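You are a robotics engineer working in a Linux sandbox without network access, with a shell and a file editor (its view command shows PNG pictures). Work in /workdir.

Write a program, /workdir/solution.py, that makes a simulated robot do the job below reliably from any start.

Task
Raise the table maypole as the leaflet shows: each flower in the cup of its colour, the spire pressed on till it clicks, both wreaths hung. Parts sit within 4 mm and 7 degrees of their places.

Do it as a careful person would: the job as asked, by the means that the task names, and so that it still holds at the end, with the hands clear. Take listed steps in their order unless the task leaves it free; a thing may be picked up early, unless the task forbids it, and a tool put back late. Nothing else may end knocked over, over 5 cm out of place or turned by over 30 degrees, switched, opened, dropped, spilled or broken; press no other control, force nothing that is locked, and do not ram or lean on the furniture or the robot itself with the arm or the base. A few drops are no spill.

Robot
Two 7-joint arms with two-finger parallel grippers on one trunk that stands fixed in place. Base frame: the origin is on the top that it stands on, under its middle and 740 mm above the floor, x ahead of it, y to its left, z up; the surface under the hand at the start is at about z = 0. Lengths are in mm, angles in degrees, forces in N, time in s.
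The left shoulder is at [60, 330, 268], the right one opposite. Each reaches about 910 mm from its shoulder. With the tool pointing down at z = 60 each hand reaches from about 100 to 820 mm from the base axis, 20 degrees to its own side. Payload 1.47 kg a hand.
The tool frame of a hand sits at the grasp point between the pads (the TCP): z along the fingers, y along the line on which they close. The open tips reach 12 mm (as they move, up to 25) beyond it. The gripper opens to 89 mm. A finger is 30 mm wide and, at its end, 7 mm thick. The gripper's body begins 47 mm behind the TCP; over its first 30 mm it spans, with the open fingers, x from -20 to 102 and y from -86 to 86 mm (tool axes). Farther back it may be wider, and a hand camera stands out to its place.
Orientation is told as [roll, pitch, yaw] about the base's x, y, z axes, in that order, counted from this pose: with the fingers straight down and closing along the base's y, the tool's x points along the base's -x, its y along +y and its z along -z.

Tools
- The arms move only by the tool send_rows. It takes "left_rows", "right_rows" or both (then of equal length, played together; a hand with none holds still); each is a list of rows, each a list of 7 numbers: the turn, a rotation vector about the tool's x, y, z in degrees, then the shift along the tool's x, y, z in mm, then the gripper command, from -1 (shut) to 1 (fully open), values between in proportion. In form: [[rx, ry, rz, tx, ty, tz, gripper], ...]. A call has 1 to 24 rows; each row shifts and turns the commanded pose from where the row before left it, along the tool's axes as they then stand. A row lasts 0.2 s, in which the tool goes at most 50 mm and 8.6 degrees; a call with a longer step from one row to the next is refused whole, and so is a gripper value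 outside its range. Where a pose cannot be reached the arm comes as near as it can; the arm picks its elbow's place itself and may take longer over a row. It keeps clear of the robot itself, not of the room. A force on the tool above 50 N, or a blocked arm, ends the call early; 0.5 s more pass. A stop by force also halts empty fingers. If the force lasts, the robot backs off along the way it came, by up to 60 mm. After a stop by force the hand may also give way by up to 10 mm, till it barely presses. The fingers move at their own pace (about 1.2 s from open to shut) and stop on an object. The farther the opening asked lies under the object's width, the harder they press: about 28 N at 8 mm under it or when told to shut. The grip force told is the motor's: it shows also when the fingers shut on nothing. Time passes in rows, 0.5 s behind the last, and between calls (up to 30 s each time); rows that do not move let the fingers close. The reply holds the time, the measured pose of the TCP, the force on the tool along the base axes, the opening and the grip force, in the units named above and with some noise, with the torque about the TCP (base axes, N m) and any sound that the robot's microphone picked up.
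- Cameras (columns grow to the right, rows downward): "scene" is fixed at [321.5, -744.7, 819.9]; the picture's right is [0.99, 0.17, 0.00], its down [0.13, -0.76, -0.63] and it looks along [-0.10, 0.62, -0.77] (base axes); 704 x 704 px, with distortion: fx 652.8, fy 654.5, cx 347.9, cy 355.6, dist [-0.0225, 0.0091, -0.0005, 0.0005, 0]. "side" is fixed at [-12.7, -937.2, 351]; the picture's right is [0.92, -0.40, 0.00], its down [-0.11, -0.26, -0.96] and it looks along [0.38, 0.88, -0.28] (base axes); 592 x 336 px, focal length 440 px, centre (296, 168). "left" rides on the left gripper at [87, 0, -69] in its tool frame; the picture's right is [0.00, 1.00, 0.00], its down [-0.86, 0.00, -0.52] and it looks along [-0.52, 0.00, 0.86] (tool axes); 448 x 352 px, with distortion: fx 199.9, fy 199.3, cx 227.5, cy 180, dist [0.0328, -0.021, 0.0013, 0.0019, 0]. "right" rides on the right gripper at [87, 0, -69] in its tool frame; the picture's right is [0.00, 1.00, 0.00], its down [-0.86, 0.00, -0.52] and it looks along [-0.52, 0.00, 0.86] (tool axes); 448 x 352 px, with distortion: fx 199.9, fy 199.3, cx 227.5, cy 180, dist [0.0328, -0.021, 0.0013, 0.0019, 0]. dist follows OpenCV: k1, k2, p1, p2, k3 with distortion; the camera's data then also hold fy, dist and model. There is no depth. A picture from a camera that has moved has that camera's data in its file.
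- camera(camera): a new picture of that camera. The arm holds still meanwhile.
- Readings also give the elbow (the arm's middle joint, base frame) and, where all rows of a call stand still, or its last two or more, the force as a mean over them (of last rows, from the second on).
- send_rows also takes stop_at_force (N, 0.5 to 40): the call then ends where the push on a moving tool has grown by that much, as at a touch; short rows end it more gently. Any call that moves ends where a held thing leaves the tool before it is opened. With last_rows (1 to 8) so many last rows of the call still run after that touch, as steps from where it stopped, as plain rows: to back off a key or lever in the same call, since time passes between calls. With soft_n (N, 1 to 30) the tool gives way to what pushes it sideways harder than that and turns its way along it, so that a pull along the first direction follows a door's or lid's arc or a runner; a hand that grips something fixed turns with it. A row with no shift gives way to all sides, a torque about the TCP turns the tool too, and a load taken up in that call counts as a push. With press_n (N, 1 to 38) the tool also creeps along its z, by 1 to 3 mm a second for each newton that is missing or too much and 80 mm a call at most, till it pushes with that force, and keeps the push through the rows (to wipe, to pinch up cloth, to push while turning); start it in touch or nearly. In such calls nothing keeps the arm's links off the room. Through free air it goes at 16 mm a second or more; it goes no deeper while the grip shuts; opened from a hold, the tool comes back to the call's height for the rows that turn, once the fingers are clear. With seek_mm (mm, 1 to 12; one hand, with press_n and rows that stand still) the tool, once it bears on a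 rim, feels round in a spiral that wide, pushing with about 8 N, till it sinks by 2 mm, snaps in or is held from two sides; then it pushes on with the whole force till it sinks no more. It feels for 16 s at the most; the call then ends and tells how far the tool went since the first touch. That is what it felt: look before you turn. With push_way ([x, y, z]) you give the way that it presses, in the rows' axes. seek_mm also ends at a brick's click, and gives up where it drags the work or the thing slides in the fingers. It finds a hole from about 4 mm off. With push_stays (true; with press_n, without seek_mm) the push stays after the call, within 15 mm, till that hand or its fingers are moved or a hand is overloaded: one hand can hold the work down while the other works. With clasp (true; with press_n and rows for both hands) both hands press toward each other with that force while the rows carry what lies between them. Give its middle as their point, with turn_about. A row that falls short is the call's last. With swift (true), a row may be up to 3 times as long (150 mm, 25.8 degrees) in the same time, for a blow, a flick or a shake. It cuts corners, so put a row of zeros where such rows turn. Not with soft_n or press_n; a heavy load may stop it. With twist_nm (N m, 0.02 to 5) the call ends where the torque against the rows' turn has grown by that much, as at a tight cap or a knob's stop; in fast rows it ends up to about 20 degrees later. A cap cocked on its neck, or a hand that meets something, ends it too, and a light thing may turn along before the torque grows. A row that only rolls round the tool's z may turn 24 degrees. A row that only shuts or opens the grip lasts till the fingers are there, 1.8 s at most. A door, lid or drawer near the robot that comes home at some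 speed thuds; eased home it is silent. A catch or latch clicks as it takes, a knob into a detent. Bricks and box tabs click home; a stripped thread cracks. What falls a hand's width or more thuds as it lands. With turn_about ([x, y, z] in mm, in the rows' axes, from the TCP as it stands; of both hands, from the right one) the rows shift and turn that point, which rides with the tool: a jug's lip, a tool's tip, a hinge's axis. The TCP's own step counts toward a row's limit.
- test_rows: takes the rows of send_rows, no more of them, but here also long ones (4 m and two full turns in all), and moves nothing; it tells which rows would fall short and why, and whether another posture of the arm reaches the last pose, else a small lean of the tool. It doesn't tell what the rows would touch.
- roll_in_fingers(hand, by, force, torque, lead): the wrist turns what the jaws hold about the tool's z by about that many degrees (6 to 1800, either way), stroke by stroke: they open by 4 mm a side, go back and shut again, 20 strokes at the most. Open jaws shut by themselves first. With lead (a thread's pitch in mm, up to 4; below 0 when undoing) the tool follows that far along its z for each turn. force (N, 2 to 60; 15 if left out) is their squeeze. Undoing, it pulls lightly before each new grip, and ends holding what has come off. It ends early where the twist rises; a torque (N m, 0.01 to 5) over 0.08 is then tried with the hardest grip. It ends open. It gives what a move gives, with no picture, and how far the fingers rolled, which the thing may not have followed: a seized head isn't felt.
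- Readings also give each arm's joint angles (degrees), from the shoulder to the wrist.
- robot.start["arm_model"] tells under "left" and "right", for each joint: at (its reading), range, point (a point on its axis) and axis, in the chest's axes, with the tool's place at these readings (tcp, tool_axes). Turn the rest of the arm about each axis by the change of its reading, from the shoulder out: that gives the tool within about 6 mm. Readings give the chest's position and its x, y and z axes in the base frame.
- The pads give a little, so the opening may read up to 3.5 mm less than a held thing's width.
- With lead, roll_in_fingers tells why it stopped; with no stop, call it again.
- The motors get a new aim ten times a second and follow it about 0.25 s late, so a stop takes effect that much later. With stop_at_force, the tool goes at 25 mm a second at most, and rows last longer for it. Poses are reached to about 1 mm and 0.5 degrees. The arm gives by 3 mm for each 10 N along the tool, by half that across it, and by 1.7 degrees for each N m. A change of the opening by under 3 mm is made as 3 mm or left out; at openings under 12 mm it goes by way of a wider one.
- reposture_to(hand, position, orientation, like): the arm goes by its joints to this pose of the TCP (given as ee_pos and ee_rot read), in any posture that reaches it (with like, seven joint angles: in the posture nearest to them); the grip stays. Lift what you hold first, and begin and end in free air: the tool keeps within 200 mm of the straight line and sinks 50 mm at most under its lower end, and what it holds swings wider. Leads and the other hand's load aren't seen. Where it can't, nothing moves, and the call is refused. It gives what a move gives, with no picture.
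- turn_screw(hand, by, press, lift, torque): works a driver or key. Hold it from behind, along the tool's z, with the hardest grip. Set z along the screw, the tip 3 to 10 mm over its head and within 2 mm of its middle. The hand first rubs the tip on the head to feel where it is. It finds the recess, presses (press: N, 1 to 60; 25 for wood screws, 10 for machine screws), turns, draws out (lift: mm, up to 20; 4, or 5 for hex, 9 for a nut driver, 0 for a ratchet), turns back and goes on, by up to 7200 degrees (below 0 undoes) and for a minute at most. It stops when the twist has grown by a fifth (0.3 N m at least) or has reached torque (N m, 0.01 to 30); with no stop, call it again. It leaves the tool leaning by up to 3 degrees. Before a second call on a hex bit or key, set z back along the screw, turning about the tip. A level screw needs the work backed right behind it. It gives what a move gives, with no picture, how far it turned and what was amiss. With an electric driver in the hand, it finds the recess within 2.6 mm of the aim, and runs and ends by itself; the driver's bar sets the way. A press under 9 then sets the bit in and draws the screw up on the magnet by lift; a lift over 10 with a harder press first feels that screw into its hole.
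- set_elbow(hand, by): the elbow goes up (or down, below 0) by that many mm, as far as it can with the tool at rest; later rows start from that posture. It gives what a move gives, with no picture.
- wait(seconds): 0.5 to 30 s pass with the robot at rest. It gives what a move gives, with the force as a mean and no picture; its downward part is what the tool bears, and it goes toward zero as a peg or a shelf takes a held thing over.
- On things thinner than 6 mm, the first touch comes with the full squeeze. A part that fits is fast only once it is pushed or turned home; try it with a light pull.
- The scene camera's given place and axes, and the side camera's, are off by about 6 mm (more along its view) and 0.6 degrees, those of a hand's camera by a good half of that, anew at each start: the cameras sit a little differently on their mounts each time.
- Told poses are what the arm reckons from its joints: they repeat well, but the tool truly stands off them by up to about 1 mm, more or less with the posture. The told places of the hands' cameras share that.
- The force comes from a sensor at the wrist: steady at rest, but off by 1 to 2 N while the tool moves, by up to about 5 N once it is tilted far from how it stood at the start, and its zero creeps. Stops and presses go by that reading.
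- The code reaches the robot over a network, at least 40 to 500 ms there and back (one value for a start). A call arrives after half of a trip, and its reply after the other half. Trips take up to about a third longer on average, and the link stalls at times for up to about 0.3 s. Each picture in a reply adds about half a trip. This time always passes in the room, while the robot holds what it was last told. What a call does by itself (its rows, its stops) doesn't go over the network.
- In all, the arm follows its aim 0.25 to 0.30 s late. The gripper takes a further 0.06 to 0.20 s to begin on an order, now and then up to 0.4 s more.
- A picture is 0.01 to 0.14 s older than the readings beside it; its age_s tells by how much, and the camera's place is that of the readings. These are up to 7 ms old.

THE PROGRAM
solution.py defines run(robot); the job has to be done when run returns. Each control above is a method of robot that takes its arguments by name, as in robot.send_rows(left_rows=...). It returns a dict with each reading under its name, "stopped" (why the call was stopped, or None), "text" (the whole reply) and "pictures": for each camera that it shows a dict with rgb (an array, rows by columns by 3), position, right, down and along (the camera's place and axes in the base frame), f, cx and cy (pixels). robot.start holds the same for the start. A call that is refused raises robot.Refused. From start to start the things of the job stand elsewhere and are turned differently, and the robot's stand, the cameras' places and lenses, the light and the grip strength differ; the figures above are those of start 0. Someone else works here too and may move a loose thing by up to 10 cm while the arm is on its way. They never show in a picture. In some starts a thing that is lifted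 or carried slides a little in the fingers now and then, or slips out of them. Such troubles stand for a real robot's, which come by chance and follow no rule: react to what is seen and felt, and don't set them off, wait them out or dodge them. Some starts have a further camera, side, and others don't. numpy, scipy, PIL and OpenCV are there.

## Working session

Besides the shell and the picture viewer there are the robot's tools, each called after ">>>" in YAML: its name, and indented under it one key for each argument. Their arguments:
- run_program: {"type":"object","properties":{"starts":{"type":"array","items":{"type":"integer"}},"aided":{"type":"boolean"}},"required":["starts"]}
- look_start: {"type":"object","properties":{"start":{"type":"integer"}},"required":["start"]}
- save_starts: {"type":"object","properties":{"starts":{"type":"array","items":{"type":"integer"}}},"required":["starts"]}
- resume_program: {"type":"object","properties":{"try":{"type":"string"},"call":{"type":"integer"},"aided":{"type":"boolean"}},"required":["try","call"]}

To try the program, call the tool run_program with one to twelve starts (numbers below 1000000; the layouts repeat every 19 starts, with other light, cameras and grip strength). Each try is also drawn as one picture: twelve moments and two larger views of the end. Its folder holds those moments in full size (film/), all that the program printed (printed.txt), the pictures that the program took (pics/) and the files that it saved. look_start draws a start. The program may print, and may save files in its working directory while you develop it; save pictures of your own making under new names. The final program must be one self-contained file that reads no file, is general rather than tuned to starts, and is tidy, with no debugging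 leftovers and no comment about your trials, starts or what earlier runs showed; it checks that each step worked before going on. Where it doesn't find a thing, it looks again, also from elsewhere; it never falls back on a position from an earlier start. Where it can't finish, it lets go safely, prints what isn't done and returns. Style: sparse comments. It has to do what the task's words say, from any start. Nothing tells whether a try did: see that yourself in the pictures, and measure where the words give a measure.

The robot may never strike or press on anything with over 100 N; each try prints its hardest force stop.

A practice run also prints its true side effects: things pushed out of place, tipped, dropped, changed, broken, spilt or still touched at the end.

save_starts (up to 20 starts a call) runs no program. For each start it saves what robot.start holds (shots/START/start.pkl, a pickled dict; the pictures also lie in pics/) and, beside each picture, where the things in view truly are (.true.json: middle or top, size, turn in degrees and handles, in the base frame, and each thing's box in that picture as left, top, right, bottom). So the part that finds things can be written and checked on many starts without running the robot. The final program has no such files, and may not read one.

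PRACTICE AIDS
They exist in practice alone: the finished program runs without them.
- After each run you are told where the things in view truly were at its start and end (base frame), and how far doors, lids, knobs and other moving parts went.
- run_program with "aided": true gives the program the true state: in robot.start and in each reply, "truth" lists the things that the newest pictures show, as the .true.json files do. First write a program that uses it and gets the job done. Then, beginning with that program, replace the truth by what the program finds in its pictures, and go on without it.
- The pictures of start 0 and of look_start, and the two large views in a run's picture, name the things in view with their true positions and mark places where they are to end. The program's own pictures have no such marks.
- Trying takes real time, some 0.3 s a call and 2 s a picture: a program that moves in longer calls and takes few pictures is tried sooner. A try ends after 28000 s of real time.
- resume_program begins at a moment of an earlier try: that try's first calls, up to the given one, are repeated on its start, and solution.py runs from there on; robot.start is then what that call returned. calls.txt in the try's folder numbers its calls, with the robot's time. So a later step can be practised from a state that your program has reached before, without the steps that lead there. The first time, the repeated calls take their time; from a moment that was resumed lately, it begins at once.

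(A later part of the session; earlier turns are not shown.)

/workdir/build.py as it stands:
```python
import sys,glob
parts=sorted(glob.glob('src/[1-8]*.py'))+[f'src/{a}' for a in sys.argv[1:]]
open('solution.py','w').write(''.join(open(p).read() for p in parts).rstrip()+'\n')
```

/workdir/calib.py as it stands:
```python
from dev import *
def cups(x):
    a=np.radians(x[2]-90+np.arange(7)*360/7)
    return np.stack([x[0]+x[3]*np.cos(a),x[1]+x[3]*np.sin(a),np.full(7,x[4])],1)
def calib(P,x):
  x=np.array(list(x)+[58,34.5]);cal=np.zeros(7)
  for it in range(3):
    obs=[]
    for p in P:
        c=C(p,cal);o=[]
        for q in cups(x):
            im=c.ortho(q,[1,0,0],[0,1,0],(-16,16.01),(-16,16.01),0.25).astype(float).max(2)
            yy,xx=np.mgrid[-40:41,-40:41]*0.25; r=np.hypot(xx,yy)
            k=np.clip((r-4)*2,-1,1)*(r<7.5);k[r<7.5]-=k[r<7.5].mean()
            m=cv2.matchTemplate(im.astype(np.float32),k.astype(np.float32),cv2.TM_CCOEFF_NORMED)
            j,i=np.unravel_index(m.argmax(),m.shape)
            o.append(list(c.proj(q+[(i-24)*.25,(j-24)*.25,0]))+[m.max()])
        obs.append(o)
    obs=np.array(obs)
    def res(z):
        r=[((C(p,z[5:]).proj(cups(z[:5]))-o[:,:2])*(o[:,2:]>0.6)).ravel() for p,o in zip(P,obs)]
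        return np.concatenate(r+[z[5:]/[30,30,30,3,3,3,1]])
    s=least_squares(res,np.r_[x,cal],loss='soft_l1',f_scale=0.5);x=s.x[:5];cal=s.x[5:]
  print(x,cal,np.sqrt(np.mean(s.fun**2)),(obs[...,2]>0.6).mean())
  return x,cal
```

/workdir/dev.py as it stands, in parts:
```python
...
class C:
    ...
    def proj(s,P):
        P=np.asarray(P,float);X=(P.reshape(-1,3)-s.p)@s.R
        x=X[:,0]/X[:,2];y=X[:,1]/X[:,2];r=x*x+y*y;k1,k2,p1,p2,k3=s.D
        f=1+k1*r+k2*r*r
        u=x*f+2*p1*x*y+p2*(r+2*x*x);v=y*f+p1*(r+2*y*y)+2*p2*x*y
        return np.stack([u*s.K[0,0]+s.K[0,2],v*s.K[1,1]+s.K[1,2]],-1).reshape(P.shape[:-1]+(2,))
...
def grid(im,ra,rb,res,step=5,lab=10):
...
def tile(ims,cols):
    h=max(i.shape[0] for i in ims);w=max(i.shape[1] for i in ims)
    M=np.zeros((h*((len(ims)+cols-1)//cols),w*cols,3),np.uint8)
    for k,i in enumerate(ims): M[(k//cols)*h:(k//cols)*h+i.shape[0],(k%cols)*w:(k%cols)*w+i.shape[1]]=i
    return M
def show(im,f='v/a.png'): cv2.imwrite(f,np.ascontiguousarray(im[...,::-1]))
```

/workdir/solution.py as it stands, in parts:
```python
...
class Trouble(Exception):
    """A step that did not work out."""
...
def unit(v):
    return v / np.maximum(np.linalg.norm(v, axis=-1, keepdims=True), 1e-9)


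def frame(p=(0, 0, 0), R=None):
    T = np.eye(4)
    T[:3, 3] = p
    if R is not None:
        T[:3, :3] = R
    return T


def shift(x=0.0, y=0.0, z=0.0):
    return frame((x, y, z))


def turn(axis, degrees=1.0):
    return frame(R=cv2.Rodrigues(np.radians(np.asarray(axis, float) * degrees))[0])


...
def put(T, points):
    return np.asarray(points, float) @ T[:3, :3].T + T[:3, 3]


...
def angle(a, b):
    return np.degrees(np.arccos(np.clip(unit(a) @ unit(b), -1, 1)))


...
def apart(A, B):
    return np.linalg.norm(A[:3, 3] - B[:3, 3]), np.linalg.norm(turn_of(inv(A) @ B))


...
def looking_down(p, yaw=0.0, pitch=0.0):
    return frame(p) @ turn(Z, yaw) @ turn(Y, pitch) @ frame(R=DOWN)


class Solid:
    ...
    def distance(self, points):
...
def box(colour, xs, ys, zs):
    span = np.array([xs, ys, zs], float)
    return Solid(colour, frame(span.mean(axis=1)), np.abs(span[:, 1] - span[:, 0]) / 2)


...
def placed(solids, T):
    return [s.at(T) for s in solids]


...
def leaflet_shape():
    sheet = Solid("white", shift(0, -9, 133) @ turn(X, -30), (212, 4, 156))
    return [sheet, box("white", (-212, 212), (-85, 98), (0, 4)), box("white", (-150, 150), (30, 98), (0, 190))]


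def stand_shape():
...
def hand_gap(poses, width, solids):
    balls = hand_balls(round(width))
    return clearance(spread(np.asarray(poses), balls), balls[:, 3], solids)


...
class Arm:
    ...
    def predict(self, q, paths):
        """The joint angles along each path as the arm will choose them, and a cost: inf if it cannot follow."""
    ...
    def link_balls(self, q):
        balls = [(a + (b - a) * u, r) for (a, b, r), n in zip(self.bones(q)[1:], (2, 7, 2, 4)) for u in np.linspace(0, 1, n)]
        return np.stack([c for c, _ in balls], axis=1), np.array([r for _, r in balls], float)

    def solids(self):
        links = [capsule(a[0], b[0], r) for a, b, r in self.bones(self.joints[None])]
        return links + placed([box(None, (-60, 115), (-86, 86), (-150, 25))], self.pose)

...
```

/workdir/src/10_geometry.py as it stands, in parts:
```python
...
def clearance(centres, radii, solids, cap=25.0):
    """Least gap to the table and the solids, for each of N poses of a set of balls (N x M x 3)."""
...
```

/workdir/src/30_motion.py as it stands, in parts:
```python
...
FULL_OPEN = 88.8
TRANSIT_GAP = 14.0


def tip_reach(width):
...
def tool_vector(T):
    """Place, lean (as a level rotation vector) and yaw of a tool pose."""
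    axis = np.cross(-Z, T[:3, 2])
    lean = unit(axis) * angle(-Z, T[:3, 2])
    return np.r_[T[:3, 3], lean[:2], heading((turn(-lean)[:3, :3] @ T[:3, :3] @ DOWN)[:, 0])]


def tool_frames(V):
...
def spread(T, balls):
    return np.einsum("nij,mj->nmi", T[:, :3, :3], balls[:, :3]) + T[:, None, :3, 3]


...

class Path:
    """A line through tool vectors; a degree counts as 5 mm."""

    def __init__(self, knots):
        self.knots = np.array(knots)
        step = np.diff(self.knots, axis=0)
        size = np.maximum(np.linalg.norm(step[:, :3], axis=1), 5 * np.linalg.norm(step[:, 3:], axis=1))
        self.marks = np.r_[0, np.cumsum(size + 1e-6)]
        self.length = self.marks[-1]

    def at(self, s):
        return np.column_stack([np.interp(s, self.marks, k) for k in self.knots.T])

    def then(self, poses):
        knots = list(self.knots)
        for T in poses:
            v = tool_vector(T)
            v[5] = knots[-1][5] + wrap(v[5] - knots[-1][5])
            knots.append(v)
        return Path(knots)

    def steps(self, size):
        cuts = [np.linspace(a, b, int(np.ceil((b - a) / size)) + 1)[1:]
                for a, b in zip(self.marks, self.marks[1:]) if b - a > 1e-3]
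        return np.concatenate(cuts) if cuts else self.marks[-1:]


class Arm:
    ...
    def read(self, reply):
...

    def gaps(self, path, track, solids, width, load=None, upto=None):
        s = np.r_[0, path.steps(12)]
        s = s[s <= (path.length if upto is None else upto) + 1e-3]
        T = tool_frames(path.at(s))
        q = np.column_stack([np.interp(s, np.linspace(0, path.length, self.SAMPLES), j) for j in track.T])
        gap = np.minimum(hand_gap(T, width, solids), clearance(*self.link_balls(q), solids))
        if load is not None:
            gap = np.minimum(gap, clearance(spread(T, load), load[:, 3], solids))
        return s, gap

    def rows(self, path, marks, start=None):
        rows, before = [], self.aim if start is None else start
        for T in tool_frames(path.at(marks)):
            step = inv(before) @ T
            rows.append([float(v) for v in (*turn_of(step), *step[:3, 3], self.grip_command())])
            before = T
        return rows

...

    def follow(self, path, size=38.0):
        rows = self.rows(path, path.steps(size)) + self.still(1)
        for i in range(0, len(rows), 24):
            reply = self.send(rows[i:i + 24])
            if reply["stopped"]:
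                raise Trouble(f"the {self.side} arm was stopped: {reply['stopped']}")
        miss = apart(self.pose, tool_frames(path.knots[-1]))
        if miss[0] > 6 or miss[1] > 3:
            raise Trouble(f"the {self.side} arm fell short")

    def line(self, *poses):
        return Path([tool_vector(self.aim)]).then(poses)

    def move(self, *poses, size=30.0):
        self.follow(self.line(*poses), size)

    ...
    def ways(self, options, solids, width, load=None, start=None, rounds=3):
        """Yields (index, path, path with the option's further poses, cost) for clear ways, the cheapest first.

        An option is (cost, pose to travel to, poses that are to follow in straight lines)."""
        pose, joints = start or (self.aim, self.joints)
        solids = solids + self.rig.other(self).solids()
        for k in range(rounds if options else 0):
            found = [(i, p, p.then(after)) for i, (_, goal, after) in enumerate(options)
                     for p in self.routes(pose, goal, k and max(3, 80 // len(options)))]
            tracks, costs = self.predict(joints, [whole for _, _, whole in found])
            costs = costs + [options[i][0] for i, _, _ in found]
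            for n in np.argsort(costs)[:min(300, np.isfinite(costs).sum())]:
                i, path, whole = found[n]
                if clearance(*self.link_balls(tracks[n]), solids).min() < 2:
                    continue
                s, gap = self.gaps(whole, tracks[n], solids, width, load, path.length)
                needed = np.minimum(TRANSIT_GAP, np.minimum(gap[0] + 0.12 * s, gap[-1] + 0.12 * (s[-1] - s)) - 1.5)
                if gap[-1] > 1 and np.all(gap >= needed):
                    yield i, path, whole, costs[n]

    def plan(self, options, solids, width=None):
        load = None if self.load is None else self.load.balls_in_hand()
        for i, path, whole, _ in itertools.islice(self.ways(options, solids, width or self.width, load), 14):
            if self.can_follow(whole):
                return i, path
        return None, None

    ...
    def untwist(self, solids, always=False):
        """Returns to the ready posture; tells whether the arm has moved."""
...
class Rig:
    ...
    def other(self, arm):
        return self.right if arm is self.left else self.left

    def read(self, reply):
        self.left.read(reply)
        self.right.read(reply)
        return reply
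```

```bash
cd /workdir
python3 - <<'E'
s=open('src/30_motion.py').read()
s=s.replace('''TRANSIT_GAP = 14.0
''','''TRANSIT_GAP = 14.0
EYE = frame((86.7, 0, -69.7)) @ turn(Y, -31.15) @ turn(Z, 90)
''')
s=s.replace('''        miss = apart(self.pose, tool_frames(path.knots[-1]))
        if miss[0] > 6 or miss[1] > 3:
            raise Trouble(f"the {self.side} arm fell short")
''','''        goal = tool_frames(path.knots[-1])
        if np.any(np.array(apart(self.pose, goal)) > (4, 2)):
            if not mend or apart(self.pose, goal)[0] > 15:
                raise Trouble(f"the {self.side} arm fell short")
            self.follow(self.line(goal), size, False)
''').replace("def follow(self, path, size=38.0):","def follow(self, path, size=38.0, mend=True):")
s=s.replace('''class Path:
''','''def eye_poses(eye, target, yaws):
    """Tool poses, each with a cost, that put the hand's camera at eye with the target in the clear part of its picture."""
    ray, middle = unit(np.asarray(target, float) - eye), unit(np.array([-0.27, 0, 1]))
    for yaw in yaws:
        upright = looking_down((0, 0, 0), yaw)
        swing = unit(np.cross(put(upright, middle), ray)) * angle(put(upright, middle), ray)
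        for share in (0, 0.3, 0.55, 0.75, 0.9):
            R = turn(swing, share) @ upright
            x, y, z = ray @ R[:3, :3]
            if z > 0 and -0.05 < -x / z < 0.5 and abs(y / z) < 0.5:
                yield 0.6 * share * np.linalg.norm(swing), frame(eye) @ R @ frame(-EYE[:3, 3])
                break


class Path:
''')
open('src/30_motion.py','w').write(s)
E
cat > src/92_data.py <<'E'

import pickle
np.set_printoptions(precision=1,suppress=True,linewidth=160)
PICS=[]
def run(robot):
    try: run2(robot)
    finally: pickle.dump(dict(pics=PICS),open('data.pkl','wb'))
def run2(robot):
    rig=Rig(robot); L,R=rig.left,rig.right
    T={t['name']:t for t in robot.start['truth']}
    def pic(a,name=''):
        d=robot.camera(camera=a.side); o=rig.other(a)
        PICS.append(dict(name=name,side=a.side,pic=d['pictures'][a.side],pose=a.pose,width=a.width,truth=d.get('truth'),joints=(L.joints,R.joints),poses=(L.pose,R.pose)))
        T.update({t['name']:t for t in d['truth']})
    pic(L,'start'); pic(R,'start')
    foot=frame(T['maypole foot']['centre']*np.array([1,1,0]))@turn(Z,T['maypole foot']['yaw'])
    kit=frame(T['crossbar']['centre']*np.array([1,1,0]))@turn(Z,T['crossbar']['yaw'])
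    fixed=stand_shape()+placed(leaflet_shape(),kit@shift(-300,301))+[box(None,(-100,600),(-700,600),(0,72))]
    def look(a,eye,target,name,yaws=None):
        now=tool_vector(a.aim)[5]
        for ys in ([yaws] if yaws else [[now],now+np.arange(30,360,30)]):
            o=[(c,P,[]) for c,P in eye_poses(np.array(eye,float),target,ys)]
            i,p=a.plan(o,fixed)
            if p is not None:
                a.follow(p); pic(a,name); return True
        print('no look',name,np.array(eye))
    for a in (R,L): a.move(shift(z=max(0,330-a.aim[2,3]))@a.aim)
    R.untwist(fixed,True)
    for a in (L,R):
        f=foot[:3,3]+[0,0,30]
        for az,d,h,yaw in ((180,70,260,0),(250,70,195,70),(110,70,195,-70),(180,130,200,0),(0,30,330,0)):
            yaw2=yaw+a.sign*35
            az+=a.sign*35
            look(a,f+[d*np.cos(np.radians(az)),d*np.sin(np.radians(az)),h],f,'foot',[yaw2,yaw2+20,yaw2-20])
        if a is L:
            for e,t in (((300,170,440),(380,200,0)),((280,330,420),(330,300,0)),((240,140,400),(130,150,0)),((230,260,420),(150,300,0))): look(a,e,t,'survey')
            names=[n for n in T if 'wooden flower' in n or 'spire' in n]
        else:
            for e,t in (((260,-350,420),(320,-400,0)),((330,-480,400),(320,-420,0))): look(a,e,t,'survey')
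            names=['maypole mast','crossbar','wooden wreath']
        for n in names:
            c=np.array(T[n]['centre']); h=165 if a is L else 200
            x=a.aim[:3,0]*[1,1,0]; y=a.aim[:3,1]*[1,1,0]
            for s in (-1,1): look(a,c+unit(x)*45+unit(y)*s*75+[0,0,h],c,n)
        a.untwist(fixed,True)
E
python3 build.py 92_data.py && python3 -c "
from solution import *
print(EYE.round(2))"
```

```text
[[  0.   -0.9  -0.5  86.7]
 [  1.    0.    0.    0. ]
 [  0.   -0.5   0.9 -69.7]
 [  0.    0.    0.    1. ]]
```

>>> run_program:
  starts: [0,20,41,5,16,32]
  aided: true

```text
start 0: the program ran to its end; ended at 118 s after 125 calls; force stops 0; side effects: none; picture: runs/014_start0/film.png
truly, at the start (base frame, mm): maypole foot middle [313.0, -76.0, 22.0], turned 79.0 degrees; white wooden flower middle [472.0, 136.0, 32.0], turned 175.0 degrees; blue wooden flower middle [259.0, 147.0, 32.0], turned -122.0 degrees; yellow wooden flower middle [322.0, 152.0, 32.0], turned -62.0 degrees; red wooden flower middle [211.0, 353.0, 9.0], turned 8.0 degrees; purple wooden flower middle [368.0, 129.0, 32.0], turned -93.0 degrees; orange wooden flower middle [477.0, 211.0, 32.0], turned 131.0 degrees; pink wooden flower middle [200.0, 85.0, 32.0], turned 28.0 degrees; maypole mast middle [226.0, -418.0, 25.0], turned -180.0 degrees; crossbar middle [295.0, -415.0, 45.0], turned -90.0 degrees; wooden wreath middle [385.0, -360.0, 37.0], turned -90.0 degrees; wooden wreath middle [385.0, -470.0, 37.0], turned -90.0 degrees; maypole spire middle [332.0, 312.0, 18.0], turned 94.0 degrees; maypole leaflet middle [596.0, -115.0, 133.0], turned -90.0 degrees; flower board middle [340.0, 185.0, 12.0], turned -90.0 degrees; pole board middle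 [340.0, -415.0, 27.0], turned -90.0 degrees
truly, at the end (base frame, mm): maypole foot middle [313.0, -76.0, 22.0], turned 79.0 degrees; white wooden flower middle [472.0, 136.0, 32.0], turned 175.0 degrees; blue wooden flower middle [259.0, 147.0, 32.0], turned -122.0 degrees; yellow wooden flower middle [322.0, 152.0, 32.0], turned -62.0 degrees; red wooden flower middle [211.0, 353.0, 9.0], turned 8.0 degrees; purple wooden flower middle [368.0, 129.0, 32.0], turned -93.0 degrees; orange wooden flower middle [477.0, 211.0, 32.0], turned 131.0 degrees; pink wooden flower middle [200.0, 85.0, 32.0], turned 28.0 degrees; maypole mast middle [226.0, -418.0, 25.0], turned -180.0 degrees; crossbar middle [295.0, -415.0, 45.0], turned -90.0 degrees; wooden wreath middle [385.0, -360.0, 37.0], turned -90.0 degrees; wooden wreath middle [385.0, -470.0, 37.0], turned -90.0 degrees; maypole spire middle [332.0, 312.0, 18.0], turned 94.0 degrees; pole board middle [340.0, -415.0, 27.0], turned -90.0 degrees; flower board middle [340.0, 185.0, 12.0], turned -90.0 degrees
truly, parts that move: cake box left side turns from 90 (shut) to 0 (open) degrees: 0 at the start, 0 to 0 on the way, 0 at the end; right fifth garden window turns from 0 (shut) to 70 (open) degrees: 0 at the start, 0 to 0 on the way, 0 at the end; left sixth garden window turns from 0 (shut) to 70 (open) degrees: 0 at the start, 0 to 0 on the way, 0 at the end
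no look red wooden flower [139.  303.3 174. ]

start 20: the program ran to its end; ended at 96 s after 92 calls; force stops 0; side effects: none; picture: runs/014_start20/film.png
truly, at the start (base frame, mm): maypole foot middle [319.0, -155.0, 22.0], turned 172.0 degrees; white wooden flower middle [410.0, 138.0, 32.0], turned -31.0 degrees; blue wooden flower middle [289.0, 114.0, 32.0], turned -85.0 degrees; yellow wooden flower middle [223.0, 99.0, 32.0], turned 10.0 degrees; red wooden flower middle [162.0, -25.0, 23.0], turned 5.0 degrees; purple wooden flower middle [274.0, 55.0, 32.0], turned 167.0 degrees; orange wooden flower middle [314.0, 196.0, 32.0], turned 103.0 degrees; pink wooden flower middle [7.0, 227.0, 23.0], turned 132.0 degrees; maypole mast middle [176.0, -468.0, 25.0], turned -180.0 degrees; crossbar middle [245.0, -465.0, 45.0], turned -90.0 degrees; wooden wreath middle [335.0, -410.0, 37.0], turned -90.0 degrees; wooden wreath middle [335.0, -520.0, 37.0], turned -90.0 degrees; maypole spire middle [254.0, 272.0, 19.0], turned -160.0 degrees; maypole leaflet middle [546.0, -165.0, 133.0], turned -90.0 degrees; flower board middle [290.0, 135.0, 12.0], turned -90.0 degrees; right fifth garden window middle [780.0, 218.0, 229.0], turned to 0.0 degrees (shut 0.0, open 70.0)
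truly, at the end (base frame, mm): maypole foot middle [319.0, -155.0, 22.0], turned 172.0 degrees; white wooden flower middle [410.0, 138.0, 32.0], turned -31.0 degrees; blue wooden flower middle [289.0, 114.0, 32.0], turned -85.0 degrees; yellow wooden flower middle [223.0, 99.0, 32.0], turned 10.0 degrees; red wooden flower middle [162.0, -25.0, 23.0], turned 5.0 degrees; purple wooden flower middle [274.0, 55.0, 32.0], turned 167.0 degrees; orange wooden flower middle [314.0, 196.0, 32.0], turned 103.0 degrees; pink wooden flower middle [7.0, 227.0, 23.0], turned 132.0 degrees; maypole mast middle [176.0, -468.0, 25.0], turned -180.0 degrees; crossbar middle [245.0, -465.0, 45.0], turned -90.0 degrees; wooden wreath middle [335.0, -410.0, 37.0], turned -90.0 degrees; wooden wreath middle [335.0, -520.0, 37.0], turned -90.0 degrees; maypole spire middle [254.0, 272.0, 19.0], turned -160.0 degrees; maypole leaflet middle [546.0, -165.0, 133.0], turned -90.0 degrees; flower board middle [290.0, 135.0, 12.0], turned -90.0 degrees; pole board middle [290.0, -465.0, 27.0], turned -90.0 degrees
truly, parts that move: right fifth garden window turns from 0 (shut) to 70 (open) degrees: 0 at the start, 0 to 0 on the way, 0 at the end; cake box left back ear turns from 90 (shut) to 0 (open) degrees: 0 at the start, 0 to 0 on the way, 0 at the end; left sixth garden window turns from 0 (shut) to 70 (open) degrees: 0 at the start, 0 to 0 on the way, 0 at the end
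no look foot [337.1 -87.4 225. ]
no look foot [212.5 -80.4 230. ]
no look foot [ 343.6 -172.2  360. ]
no look survey [ 260 -350  420]
no look survey [ 330 -480  400]
no look maypole mast [ 211.6 -547.9  225. ]
no look maypole mast [  88.8 -461.8  225. ]
no look crossbar [ 280.6 -544.9  245. ]
no look crossbar [ 157.8 -458.8  245. ]
no look wooden wreath [ 370.6 -599.9  237. ]
no look wooden wreath [ 247.8 -513.8  237. ]

start 41: the program ran to its end; ended at 131 s after 102 calls; force stops 0; side effects: none; picture: runs/014_start41/film.png
truly, at the start (base frame, mm): maypole foot middle [405.0, -171.0, 22.0], turned -160.0 degrees; white wooden flower middle [443.0, 60.0, 32.0], turned 26.0 degrees; blue wooden flower middle [331.0, 84.0, 32.0], turned -110.0 degrees; yellow wooden flower middle [386.0, 32.0, 32.0], turned 87.0 degrees; red wooden flower middle [59.0, 91.0, 23.0], turned -158.0 degrees; purple wooden flower middle [396.0, 106.0, 32.0], turned 18.0 degrees; orange wooden flower middle [352.0, 283.0, 23.0], turned -141.0 degrees; pink wooden flower middle [77.0, 9.0, 23.0], turned 92.0 degrees; maypole mast middle [284.0, -467.0, 25.0], turned 179.0 degrees; crossbar middle [354.0, -466.0, 45.0], turned -91.0 degrees; wooden wreath middle [445.0, -413.0, 37.0], turned -91.0 degrees; wooden wreath middle [442.0, -523.0, 37.0], turned -91.0 degrees; maypole spire middle [519.0, 95.0, 19.0], turned 50.0 degrees; right fifth garden window middle [880.0, 218.0, 229.0], turned to 0.0 degrees (shut 0.0, open 70.0); flower board middle [411.0, 133.0, 12.0], turned -91.0 degrees; maypole leaflet middle [661.0, -172.0, 133.0], turned -91.0 degrees
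truly, at the end (base frame, mm): maypole foot middle [405.0, -171.0, 22.0], turned -160.0 degrees; white wooden flower middle [443.0, 60.0, 32.0], turned 26.0 degrees; blue wooden flower middle [331.0, 84.0, 32.0], turned -110.0 degrees; yellow wooden flower middle [386.0, 32.0, 32.0], turned 87.0 degrees; red wooden flower middle [59.0, 91.0, 23.0], turned -158.0 degrees; purple wooden flower middle [396.0, 106.0, 32.0], turned 18.0 degrees; orange wooden flower middle [352.0, 283.0, 23.0], turned -141.0 degrees; pink wooden flower middle [77.0, 9.0, 23.0], turned 92.0 degrees; maypole mast middle [284.0, -467.0, 25.0], turned 179.0 degrees; crossbar middle [354.0, -466.0, 45.0], turned -91.0 degrees; wooden wreath middle [445.0, -413.0, 37.0], turned -91.0 degrees; wooden wreath middle [442.0, -523.0, 37.0], turned -91.0 degrees; maypole spire middle [519.0, 95.0, 19.0], turned 50.0 degrees; pole board middle [398.0, -467.0, 27.0], turned -91.0 degrees; flower board middle [411.0, 133.0, 12.0], turned -91.0 degrees
truly, parts that move: right fifth garden window turns from 0 (shut) to 70 (open) degrees: 0 at the start, 0 to 0 on the way, 0 at the end; left sixth garden window turns from 0 (shut) to 70 (open) degrees: 0 at the start, 0 to 0 on the way, 0 at the end
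no look purple wooden flower [433.3  26.9 197. ]
no look purple wooden flower [308.6 110.3 197. ]
no look orange wooden flower [389.3 203.9 188. ]
no look orange wooden flower [264.6 287.3 188. ]
no look pink wooden flower [114.3 -70.1 188. ]
no look pink wooden flower [-10.4  13.3 188. ]
no look maypole spire [556.3  15.9 184. ]
no look maypole spire [431.6  99.3 184. ]

start 5: the program ran to its end; ended at 118 s after 124 calls; force stops 0; side effects: none; picture: runs/014_start5/film.png
truly, at the start (base frame, mm): maypole foot middle [303.0, -106.0, 22.0], turned 109.0 degrees; white wooden flower middle [388.0, 353.0, 10.0], turned -2.0 degrees; blue wooden flower middle [379.0, 83.0, 32.0], turned 134.0 degrees; yellow wooden flower middle [331.0, 69.0, 32.0], turned 94.0 degrees; red wooden flower middle [203.0, 168.0, 9.0], turned -65.0 degrees; purple wooden flower middle [376.0, 133.0, 32.0], turned -101.0 degrees; orange wooden flower middle [460.0, 279.0, 32.0], turned -45.0 degrees; pink wooden flower middle [219.0, 258.0, 23.0], turned -95.0 degrees; maypole mast middle [276.0, -418.0, 25.0], turned -180.0 degrees; crossbar middle [345.0, -415.0, 45.0], turned -90.0 degrees; wooden wreath middle [435.0, -360.0, 37.0], turned -90.0 degrees; wooden wreath middle [435.0, -470.0, 37.0], turned -90.0 degrees; maypole spire middle [405.0, 211.0, 19.0], turned 149.0 degrees; flower board middle [390.0, 185.0, 12.0], turned -90.0 degrees; maypole leaflet middle [646.0, -115.0, 133.0], turned -90.0 degrees; pole board middle [390.0, -415.0, 27.0], turned -90.0 degrees
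truly, at the end (base frame, mm): maypole foot middle [303.0, -106.0, 22.0], turned 109.0 degrees; white wooden flower middle [388.0, 353.0, 10.0], turned -2.0 degrees; blue wooden flower middle [379.0, 83.0, 32.0], turned 134.0 degrees; yellow wooden flower middle [331.0, 69.0, 32.0], turned 94.0 degrees; red wooden flower middle [203.0, 168.0, 9.0], turned -65.0 degrees; purple wooden flower middle [376.0, 133.0, 32.0], turned -101.0 degrees; orange wooden flower middle [460.0, 279.0, 32.0], turned -45.0 degrees; pink wooden flower middle [219.0, 258.0, 23.0], turned -95.0 degrees; maypole mast middle [276.0, -418.0, 25.0], turned -180.0 degrees; crossbar middle [345.0, -415.0, 45.0], turned -90.0 degrees; wooden wreath middle [435.0, -360.0, 37.0], turned -90.0 degrees; wooden wreath middle [435.0, -470.0, 37.0], turned -90.0 degrees; maypole spire middle [405.0, 211.0, 19.0], turned 149.0 degrees; pole board middle [390.0, -415.0, 27.0], turned -90.0 degrees; flower board middle [390.0, 185.0, 12.0], turned -90.0 degrees
truly, parts that move: right fifth garden window turns from 0 (shut) to 70 (open) degrees: 0 at the start, 0 to 0 on the way, 0 at the end; left sixth garden window turns from 0 (shut) to 70 (open) degrees: 0 at the start, 0 to 0 on the way, 0 at the end
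no look pink wooden flower [139.9 295.4 188. ]

start 16: the program ran to its end; ended at 149 s after 125 calls; force stops 0; side effects: none; picture: runs/014_start16/film.png
truly, at the start (base frame, mm): maypole foot middle [271.0, -32.0, 22.0], turned -167.0 degrees; white wooden flower middle [358.0, 394.0, 32.0], turned -50.0 degrees; blue wooden flower middle [283.0, 191.0, 32.0], turned -45.0 degrees; yellow wooden flower middle [367.0, 190.0, 32.0], turned -158.0 degrees; red wooden flower middle [257.0, 409.0, 32.0], turned 149.0 degrees; purple wooden flower middle [356.0, 291.0, 32.0], turned 118.0 degrees; orange wooden flower middle [412.0, 304.0, 32.0], turned -144.0 degrees; pink wooden flower middle [38.0, 235.0, 23.0], turned -23.0 degrees; maypole mast middle [226.0, -318.0, 25.0], turned -180.0 degrees; crossbar middle [295.0, -315.0, 45.0], turned -90.0 degrees; wooden wreath middle [385.0, -260.0, 37.0], turned -90.0 degrees; wooden wreath middle [385.0, -370.0, 37.0], turned -90.0 degrees; maypole spire middle [472.0, 249.0, 19.0], turned 31.0 degrees; maypole leaflet middle [596.0, -15.0, 133.0], turned -90.0 degrees; pole board middle [340.0, -315.0, 27.0], turned -90.0 degrees; flower board middle [340.0, 285.0, 12.0], turned -90.0 degrees
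truly, at the end (base frame, mm): maypole foot middle [271.0, -32.0, 22.0], turned -167.0 degrees; white wooden flower middle [358.0, 394.0, 32.0], turned -50.0 degrees; blue wooden flower middle [283.0, 191.0, 32.0], turned -45.0 degrees; yellow wooden flower middle [367.0, 190.0, 32.0], turned -158.0 degrees; red wooden flower middle [257.0, 409.0, 32.0], turned 149.0 degrees; purple wooden flower middle [356.0, 291.0, 32.0], turned 118.0 degrees; orange wooden flower middle [412.0, 304.0, 32.0], turned -144.0 degrees; pink wooden flower middle [38.0, 235.0, 23.0], turned -23.0 degrees; maypole mast middle [226.0, -318.0, 25.0], turned -180.0 degrees; crossbar middle [295.0, -315.0, 45.0], turned -90.0 degrees; wooden wreath middle [385.0, -260.0, 37.0], turned -90.0 degrees; wooden wreath middle [385.0, -370.0, 37.0], turned -90.0 degrees; maypole spire middle [472.0, 249.0, 19.0], turned 31.0 degrees; pole board middle [340.0, -315.0, 27.0], turned -90.0 degrees; flower board middle [340.0, 285.0, 12.0], turned -90.0 degrees
truly, parts that move: right fifth garden window turns from 0 (shut) to 70 (open) degrees: 0 at the start, 0 to 0 on the way, 0 at the end
no look maypole mast [ 138.7 -324.7  225. ]

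start 32: the program ran to its end; ended at 133 s after 127 calls; force stops 0; side effects: none; picture: runs/014_start32/film.png
truly, at the start (base frame, mm): maypole foot middle [328.0, -64.0, 22.0], turned 172.0 degrees; white wooden flower middle [477.0, 173.0, 32.0], turned -162.0 degrees; blue wooden flower middle [280.0, 205.0, 32.0], turned -90.0 degrees; yellow wooden flower middle [311.0, 140.0, 32.0], turned 134.0 degrees; red wooden flower middle [172.0, 78.0, 23.0], turned -162.0 degrees; purple wooden flower middle [324.0, 231.0, 32.0], turned -170.0 degrees; orange wooden flower middle [535.0, 255.0, 32.0], turned -97.0 degrees; pink wooden flower middle [328.0, 274.0, 32.0], turned -76.0 degrees; maypole mast middle [276.0, -368.0, 25.0], turned -180.0 degrees; crossbar middle [345.0, -365.0, 45.0], turned -90.0 degrees; wooden wreath middle [435.0, -310.0, 37.0], turned -90.0 degrees; wooden wreath middle [435.0, -420.0, 37.0], turned -90.0 degrees; maypole spire middle [482.0, 319.0, 19.0], turned -113.0 degrees; flower board middle [390.0, 235.0, 12.0], turned -90.0 degrees; maypole leaflet middle [646.0, -65.0, 133.0], turned -90.0 degrees; pole board middle [390.0, -365.0, 27.0], turned -90.0 degrees
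truly, at the end (base frame, mm): maypole foot middle [328.0, -64.0, 22.0], turned 172.0 degrees; white wooden flower middle [477.0, 173.0, 32.0], turned -162.0 degrees; blue wooden flower middle [280.0, 205.0, 32.0], turned -90.0 degrees; yellow wooden flower middle [311.0, 140.0, 32.0], turned 134.0 degrees; red wooden flower middle [172.0, 78.0, 23.0], turned -162.0 degrees; purple wooden flower middle [324.0, 231.0, 32.0], turned -170.0 degrees; orange wooden flower middle [535.0, 255.0, 32.0], turned -97.0 degrees; pink wooden flower middle [328.0, 274.0, 32.0], turned -76.0 degrees; maypole mast middle [276.0, -368.0, 25.0], turned -180.0 degrees; crossbar middle [345.0, -365.0, 45.0], turned -90.0 degrees; wooden wreath middle [435.0, -310.0, 37.0], turned -90.0 degrees; wooden wreath middle [435.0, -420.0, 37.0], turned -90.0 degrees; maypole spire middle [482.0, 319.0, 19.0], turned -113.0 degrees; pole board middle [390.0, -365.0, 27.0], turned -90.0 degrees; flower board middle [390.0, 235.0, 12.0], turned -90.0 degrees
truly, parts that move: right fifth garden window turns from 0 (shut) to 70 (open) degrees: 0 at the start, 0 to 0 on the way, 0 at the end; left sixth garden window turns from 0 (shut) to 70 (open) degrees: 0 at the start, 0 to 0 on the way, 0 at the end
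```

```bash
cd /workdir
cat > t6.py <<'E'
import subprocess,pickle,time
subprocess.run(['python3','build.py'])
from solution import *
np.set_printoptions(precision=1,suppress=True,linewidth=160)
class F: pass
for s,side in ((20,1),(41,0)):
    r=F(); r.start=pickle.load(open(f'shots/{s%19}/start.pkl','rb')); g=Rig(r)
    P=pickle.load(open(f'runs/014_start{s}/data.pkl','rb'))['pics']
    p=[q for q in P if q['side']==('left','right')[side]][-1]
    for a,j,T in zip((g.left,g.right),p['joints'],p['poses']): a.joints,a.pose,a.aim=j,T,T
    a=(g.left,g.right)[side]
    print(p['name'],a.joints,tool_vector(a.pose),g.other(a).joints)
    c,rr=a.link_balls(a.joints[None])
    for k,so in enumerate(stand_shape()+g.other(a).solids()):
        d=(so.distance(c[0])-rr); h=hand_gap([a.pose],89,[so])[0]
        if d.min()<20 or h<20: print(k,d.min().round(1),d.argmin(),h.round(1))
    path=a.line(shift(z=60)@a.aim); tr,cost=a.predict(a.joints,[path]); print(cost,tr[0,[0,1,2,-1]])
E
python3 t6.py; tail -3 runs/014_start20/calls.txt; grep -c test_rows runs/014_start{20,41}/calls.txt
```

```text
foot [-41.2 -73.2  66.1 146.4  61.2  88.3 114.1] [ 310.7 -124.6  155.     0.1   -0.2   55.2] [ -24.1  -22.8   -3.1  124.1   -1.3   78.6 -136.7]
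2 1.1 1 25.0
[27.6] [[-41.2 -73.2  66.1 146.4  61.2  88.3 114. ]
 [-41.2 -73.1  65.9 146.3  61.   88.5 114.1]
 [-41.2 -73.1  65.6 146.1  60.8  88.6 114.1]
 [-42.3 -71.3  57.5 140.4  53.4  94.3 115.1]]
red wooden flower [ 83.4 -73.1  26.3 179.8  26.4  73.4 -40.3] [ 19.7 167.4 119.    0.1   0.1  56.2] [ -23.8  -22.9   -3.5  124.3   -1.2   78.5 -136.9]
9 -6.8 7 25.0
[44.9] [[ 83.5 -73.   26.4 179.8  26.5  73.3 -40.2]
 [ 83.4 -73.2  26.3 179.6  26.3  73.6 -40.3]
 [ 83.2 -73.3  26.1 179.4  26.1  73.9 -40.3]
 [ 79.1 -74.7  20.9 170.6  20.3  83.6 -41.3]]
90 92.6 s send_rows
91 95.9 s send_rows
92 96.0 s camera
runs/014_start20/calls.txt:29
runs/014_start41/calls.txt:32
```

```bash
cd /workdir && python3 - <<'E'
s=open('src/30_motion.py').read()
a=s.index("    def gaps(self"); b=s.index("    def rows(self")
s=s[:a]+'''    def link_gaps(self, tracks, solids):
        return clearance(*self.link_balls(tracks.reshape(-1, 7)), solids).reshape(tracks.shape[:-1])

'''+s[b:]
a=s.index("            for n in np.argsort(costs)[:min(300"); b=s.index("    def plan(self")
s=s[:a]+'''            best = np.argsort(costs)[:min(250, np.isfinite(costs).sum())]
            if not len(best):
                continue
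            gaps = self.link_gaps(tracks[best][:, 1::3], solids)
            costs = costs[best] + 3 * (25 - gaps[:, -1]) + (25 - gaps.min(axis=1))
            least = min(3.0, self.link_gaps(joints[None], solids)[0] - 2)
            for m in np.argsort(costs):
                i, path, whole = found[best[m]]
                track = tracks[best[m]]
                if gaps[m].min() > least and is_clear(path, solids, width, load) and self.link_gaps(track, solids).min() > least:
                    yield i, path, whole, costs[m], track[-1]

'''+s[b:]
s=s.replace("for i, path, whole, _ in itertools","for i, path, whole, *_ in itertools")
s=s.replace("(index, path, path with the option's further poses, cost)","(index, path, path with the option's further poses, cost, last joints)")
s=s.replace('''def eye_poses(''','''def is_clear(path, solids, width, load=None):
    """Whether hand and load keep their distance; near the path's ends less room will do."""
    s = np.r_[0, path.steps(12)]
    T = tool_frames(path.at(s))
    gap = hand_gap(T, width, solids)
    if load is not None:
        gap = np.minimum(gap, clearance(spread(T, load), load[:, 3], solids))
    needed = np.minimum(TRANSIT_GAP, np.minimum(gap[0] + 0.12 * s, gap[-1] + 0.12 * (s[-1] - s)) - 1.5)
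    return gap[-1] > 1 and np.all(gap >= needed)


def eye_poses(''')
open('src/30_motion.py','w').write(s)
E
cat > t7.py <<'E'
from dev import *
from calib import calib
import pickle,sys
COL=("white", "blue", "yellow", "red", "purple", "orange", "pink")
def feat(px):
    px=np.asarray(px,float)+8; l=np.log(px); return np.stack([l[...,0]-l[...,1],l[...,2]-l[...,1],px.max(-1)-8],-1)
out={}
for s in (0,20,41,5,16,32):
    P=pickle.load(open(f'runs/014_start{s}/data.pkl','rb'))['pics']
    T={t['name']:t for p in P for t in p['truth']}
    ft=T['maypole foot']
    for side in ('left','right'):
        V=[p['pic'] for p in P if p['side']==side and p['name']=='foot']
        if len(V)<3: continue
        x,cal=calib(V,ft['centre'][:2]+[ft['yaw']]); out[s,side]=(x,cal)
        rows=[]
        for v in V:
            c=C(v,cal); r=[]
            for k in range(7):
                a=np.radians(x[2]-90+k*360/7); q=np.array([x[0]+58*np.cos(a),x[1]+58*np.sin(a),34.5])
                b=np.radians(np.arange(0,360,15)); uv=c.proj(q+7*np.c_[np.cos(b),np.sin(b),0*b]).round().astype(int)
                r.append(np.median(feat(c.rgb[uv[:,1].clip(0,351),uv[:,0].clip(0,447)]),0))
            uv=c.proj(np.r_[x[:2],20]+36*np.c_[np.cos(b),np.sin(b),0*b]).round().astype(int); r.append(np.median(feat(c.rgb[uv[:,1].clip(0,351),uv[:,0].clip(0,447)]),0))
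            f=feat(c.rgb).reshape(-1,3); m=(f[:,0]>0.08)&(f[:,0]<0.5)&(f[:,1]<-0.1)&(f[:,1]>-0.7)&(f[:,2]>60)&(f[:,2]<245); r.append(np.median(f[m],0))
            rows.append(r)
        rows=np.array(rows); print('  ',' | '.join('%.2f %.2f %d'%tuple(q) for q in rows.mean(0)), 'sd',rows.std(0).mean(0))
pickle.dump(out,open('v/cals.pkl','wb'))
E
python3 t7.py
```

```text
[313.28 -76.23  78.98  57.79  35.09] [ 2.03  1.26  6.24 -0.23  0.16 -0.05  0.09] 0.15678780559414476 1.0
   0.00 -0.02 255 | -0.26 0.42 212 | 0.12 -0.96 255 | 0.89 -0.06 225 | 0.36 0.56 179 | 0.47 -0.66 254 | 0.29 0.10 255 | -0.18 -0.52 132 | 0.24 -0.34 173 sd [0.02 0.02 3.63]
[313.52 -76.84  78.88  57.82  32.94] [-0.39 -2.97 -0.52 -0.23  0.22  0.33  0.15] 0.14172686461273484 1.0
   0.04 -0.06 248 | -0.24 0.42 186 | 0.19 -0.92 241 | 0.95 -0.08 196 | 0.41 0.56 150 | 0.54 -0.64 239 | 0.38 0.08 241 | -0.13 -0.54 111 | 0.29 -0.35 153 sd [0.02 0.02 9.2 ]
[ 319.3  -155.59  171.47   58.23   37.56] [-2.9   0.59  7.35 -0.11 -0.06  0.2   0.01] 0.123295633744984 0.9714285714285714
   0.03 -0.04 222 | -0.29 0.47 185 | 0.19 -0.94 235 | 0.92 -0.04 197 | 0.34 0.59 160 | 0.53 -0.59 217 | 0.36 0.13 214 | -0.20 -0.49 110 | 0.22 -0.29 140 sd [0.01 0.01 6.7 ]
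[ 406.02 -170.47 -160.16   58.43   40.69] [-0.58  2.57 -3.43 -0.07 -0.38 -0.01  0.  ] 0.14322848997253795 1.0
   0.08 -0.08 191 | -0.23 0.44 152 | 0.24 -1.00 217 | 0.98 -0.10 171 | 0.42 0.55 110 | 0.59 -0.62 177 | 0.44 0.07 176 | -0.13 -0.54 100 | 0.30 -0.35 141 sd [ 0.02  0.02 21.52]
[ 404.11 -171.61 -160.     57.83   33.96] [ 2.1   0.74  1.56 -0.25  0.11 -0.17  0.19] 0.12333466283258193 1.0
   0.00 -0.02 252 | -0.28 0.48 204 | 0.16 -0.95 249 | 0.88 -0.05 213 | 0.37 0.58 177 | 0.50 -0.61 248 | 0.32 0.12 251 | -0.18 -0.50 126 | 0.25 -0.32 162 sd [0.02 0.01 9.36]
[ 304.29 -105.42  109.39   57.94   34.44] [-1.89 -2.06  3.98  0.01 -0.04 -0.32  0.13] 0.12459434564579897 1.0
   -0.01 -0.04 223 | -0.28 0.42 176 | 0.16 -0.90 211 | 0.85 -0.04 179 | 0.30 0.60 152 | 0.48 -0.60 213 | 0.31 0.12 219 | -0.23 -0.50 107 | 0.20 -0.30 128 sd [0.01 0.02 6.54]
[ 303.25 -107.1   109.29   57.62   31.05] [-2.13 -5.99 -2.72 -0.42 -0.28  0.07  0.16] 0.14419514980542186 1.0
   0.01 -0.04 252 | -0.25 0.41 198 | 0.17 -0.90 253 | 0.88 -0.05 215 | 0.34 0.58 171 | 0.48 -0.58 236 | 0.31 0.10 250 | -0.19 -0.51 128 | 0.24 -0.31 154 sd [0.02 0.02 7.51]
[ 270.61  -32.33 -167.2    57.96   33.15] [ 4.06 -3.54  3.97  0.33  0.44  0.39  0.1 ] 0.13875043792540626 1.0
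   0.01 -0.06 222 | -0.30 0.46 172 | 0.17 -0.98 216 | 0.82 -0.08 206 | 0.29 0.49 174 | 0.43 -0.52 235 | 0.32 0.09 229 | -0.21 -0.53 121 | 0.21 -0.32 140 sd [0.02 0.02 8.11]
[ 271.05  -32.29 -167.22   57.91   31.69] [-3.35  1.67  4.4   0.    0.22 -0.08  0.05] 0.11377699805502317 1.0
   0.01 -0.05 245 | -0.28 0.43 188 | 0.17 -0.92 238 | 0.83 -0.09 206 | 0.29 0.47 179 | 0.39 -0.50 251 | 0.28 0.07 252 | -0.20 -0.54 132 | 0.22 -0.34 154 sd [0.03 0.03 9.68]
[327.49 -63.88 172.44  58.07  35.35] [-0.58  1.66  4.    0.2   0.42 -0.04  0.07] 0.12686263096480763 1.0
   0.03 -0.06 243 | -0.26 0.44 186 | 0.18 -0.93 239 | 0.94 -0.07 210 | 0.37 0.58 173 | 0.50 -0.59 242 | 0.32 0.09 247 | -0.18 -0.53 120 | 0.24 -0.34 155 sd [0.01 0.02 8.77]
[327.94 -64.58 172.32  57.76  35.46] [ 2.82 -0.84 -0.73 -0.22  0.02  0.24  0.16] 0.1387219511020996 1.0
   0.03 -0.03 232 | -0.26 0.46 184 | 0.17 -0.88 234 | 0.91 -0.04 198 | 0.35 0.58 168 | 0.47 -0.53 230 | 0.33 0.12 234 | -0.18 -0.50 117 | 0.25 -0.32 149 sd [0.02 0.01 7.53]
```

```bash
cd /workdir && cat > t8.py <<'E'
from dev import *
import pickle
ims=[]
for grp in (('maypole mast','crossbar','wooden wreath'),('maypole spire','red wooden flower','orange wooden flower','yellow wooden flower','pink wooden flower','white wooden flower','blue wooden flower','purple wooden flower')):
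    H=np.zeros((300,300)); S=np.zeros((300,300,3))
    for s in (0,20,41,5,16,32):
        for p in pickle.load(open(f'runs/014_start{s}/data.pkl','rb'))['pics']:
            if p['name'] in grp:
                im=cv2.GaussianBlur(p['pic']['rgb'].astype(np.float32),(0,0),0.7); gr=cv2.morphologyEx(im,cv2.MORPH_GRADIENT,np.ones((3,3))).max(2)<0.15*im.max(2)+3
                px=im[:230][gr[:230]]; l=np.log(px+8); u=((l[:,0]-l[:,1]+1.3)*100).astype(int).clip(0,299); v=((l[:,2]-l[:,1]+1.9)*100).astype(int).clip(0,299)
                np.add.at(H,(v,u),1); np.add.at(S,(v,u),px)
    im=(S/np.maximum(H,1)[...,None]); im[H<2]=128; im=cv2.resize(im.astype(np.uint8),None,fx=3,fy=3,interpolation=cv2.INTER_NEAREST)
    for lv in (30,300): 
        cs,_=cv2.findContours((cv2.resize(cv2.GaussianBlur(H,(0,0),1),None,fx=3,fy=3)>lv).astype(np.uint8),cv2.RETR_LIST,cv2.CHAIN_APPROX_NONE); cv2.drawContours(im,cs,-1,(0,0,0),1)
    ims.append(grid(im,(-130,170),(-190,110),1/3,20,20))
show(tile(ims,2))
E
python3 t8.py
```

```text
(no output)
```

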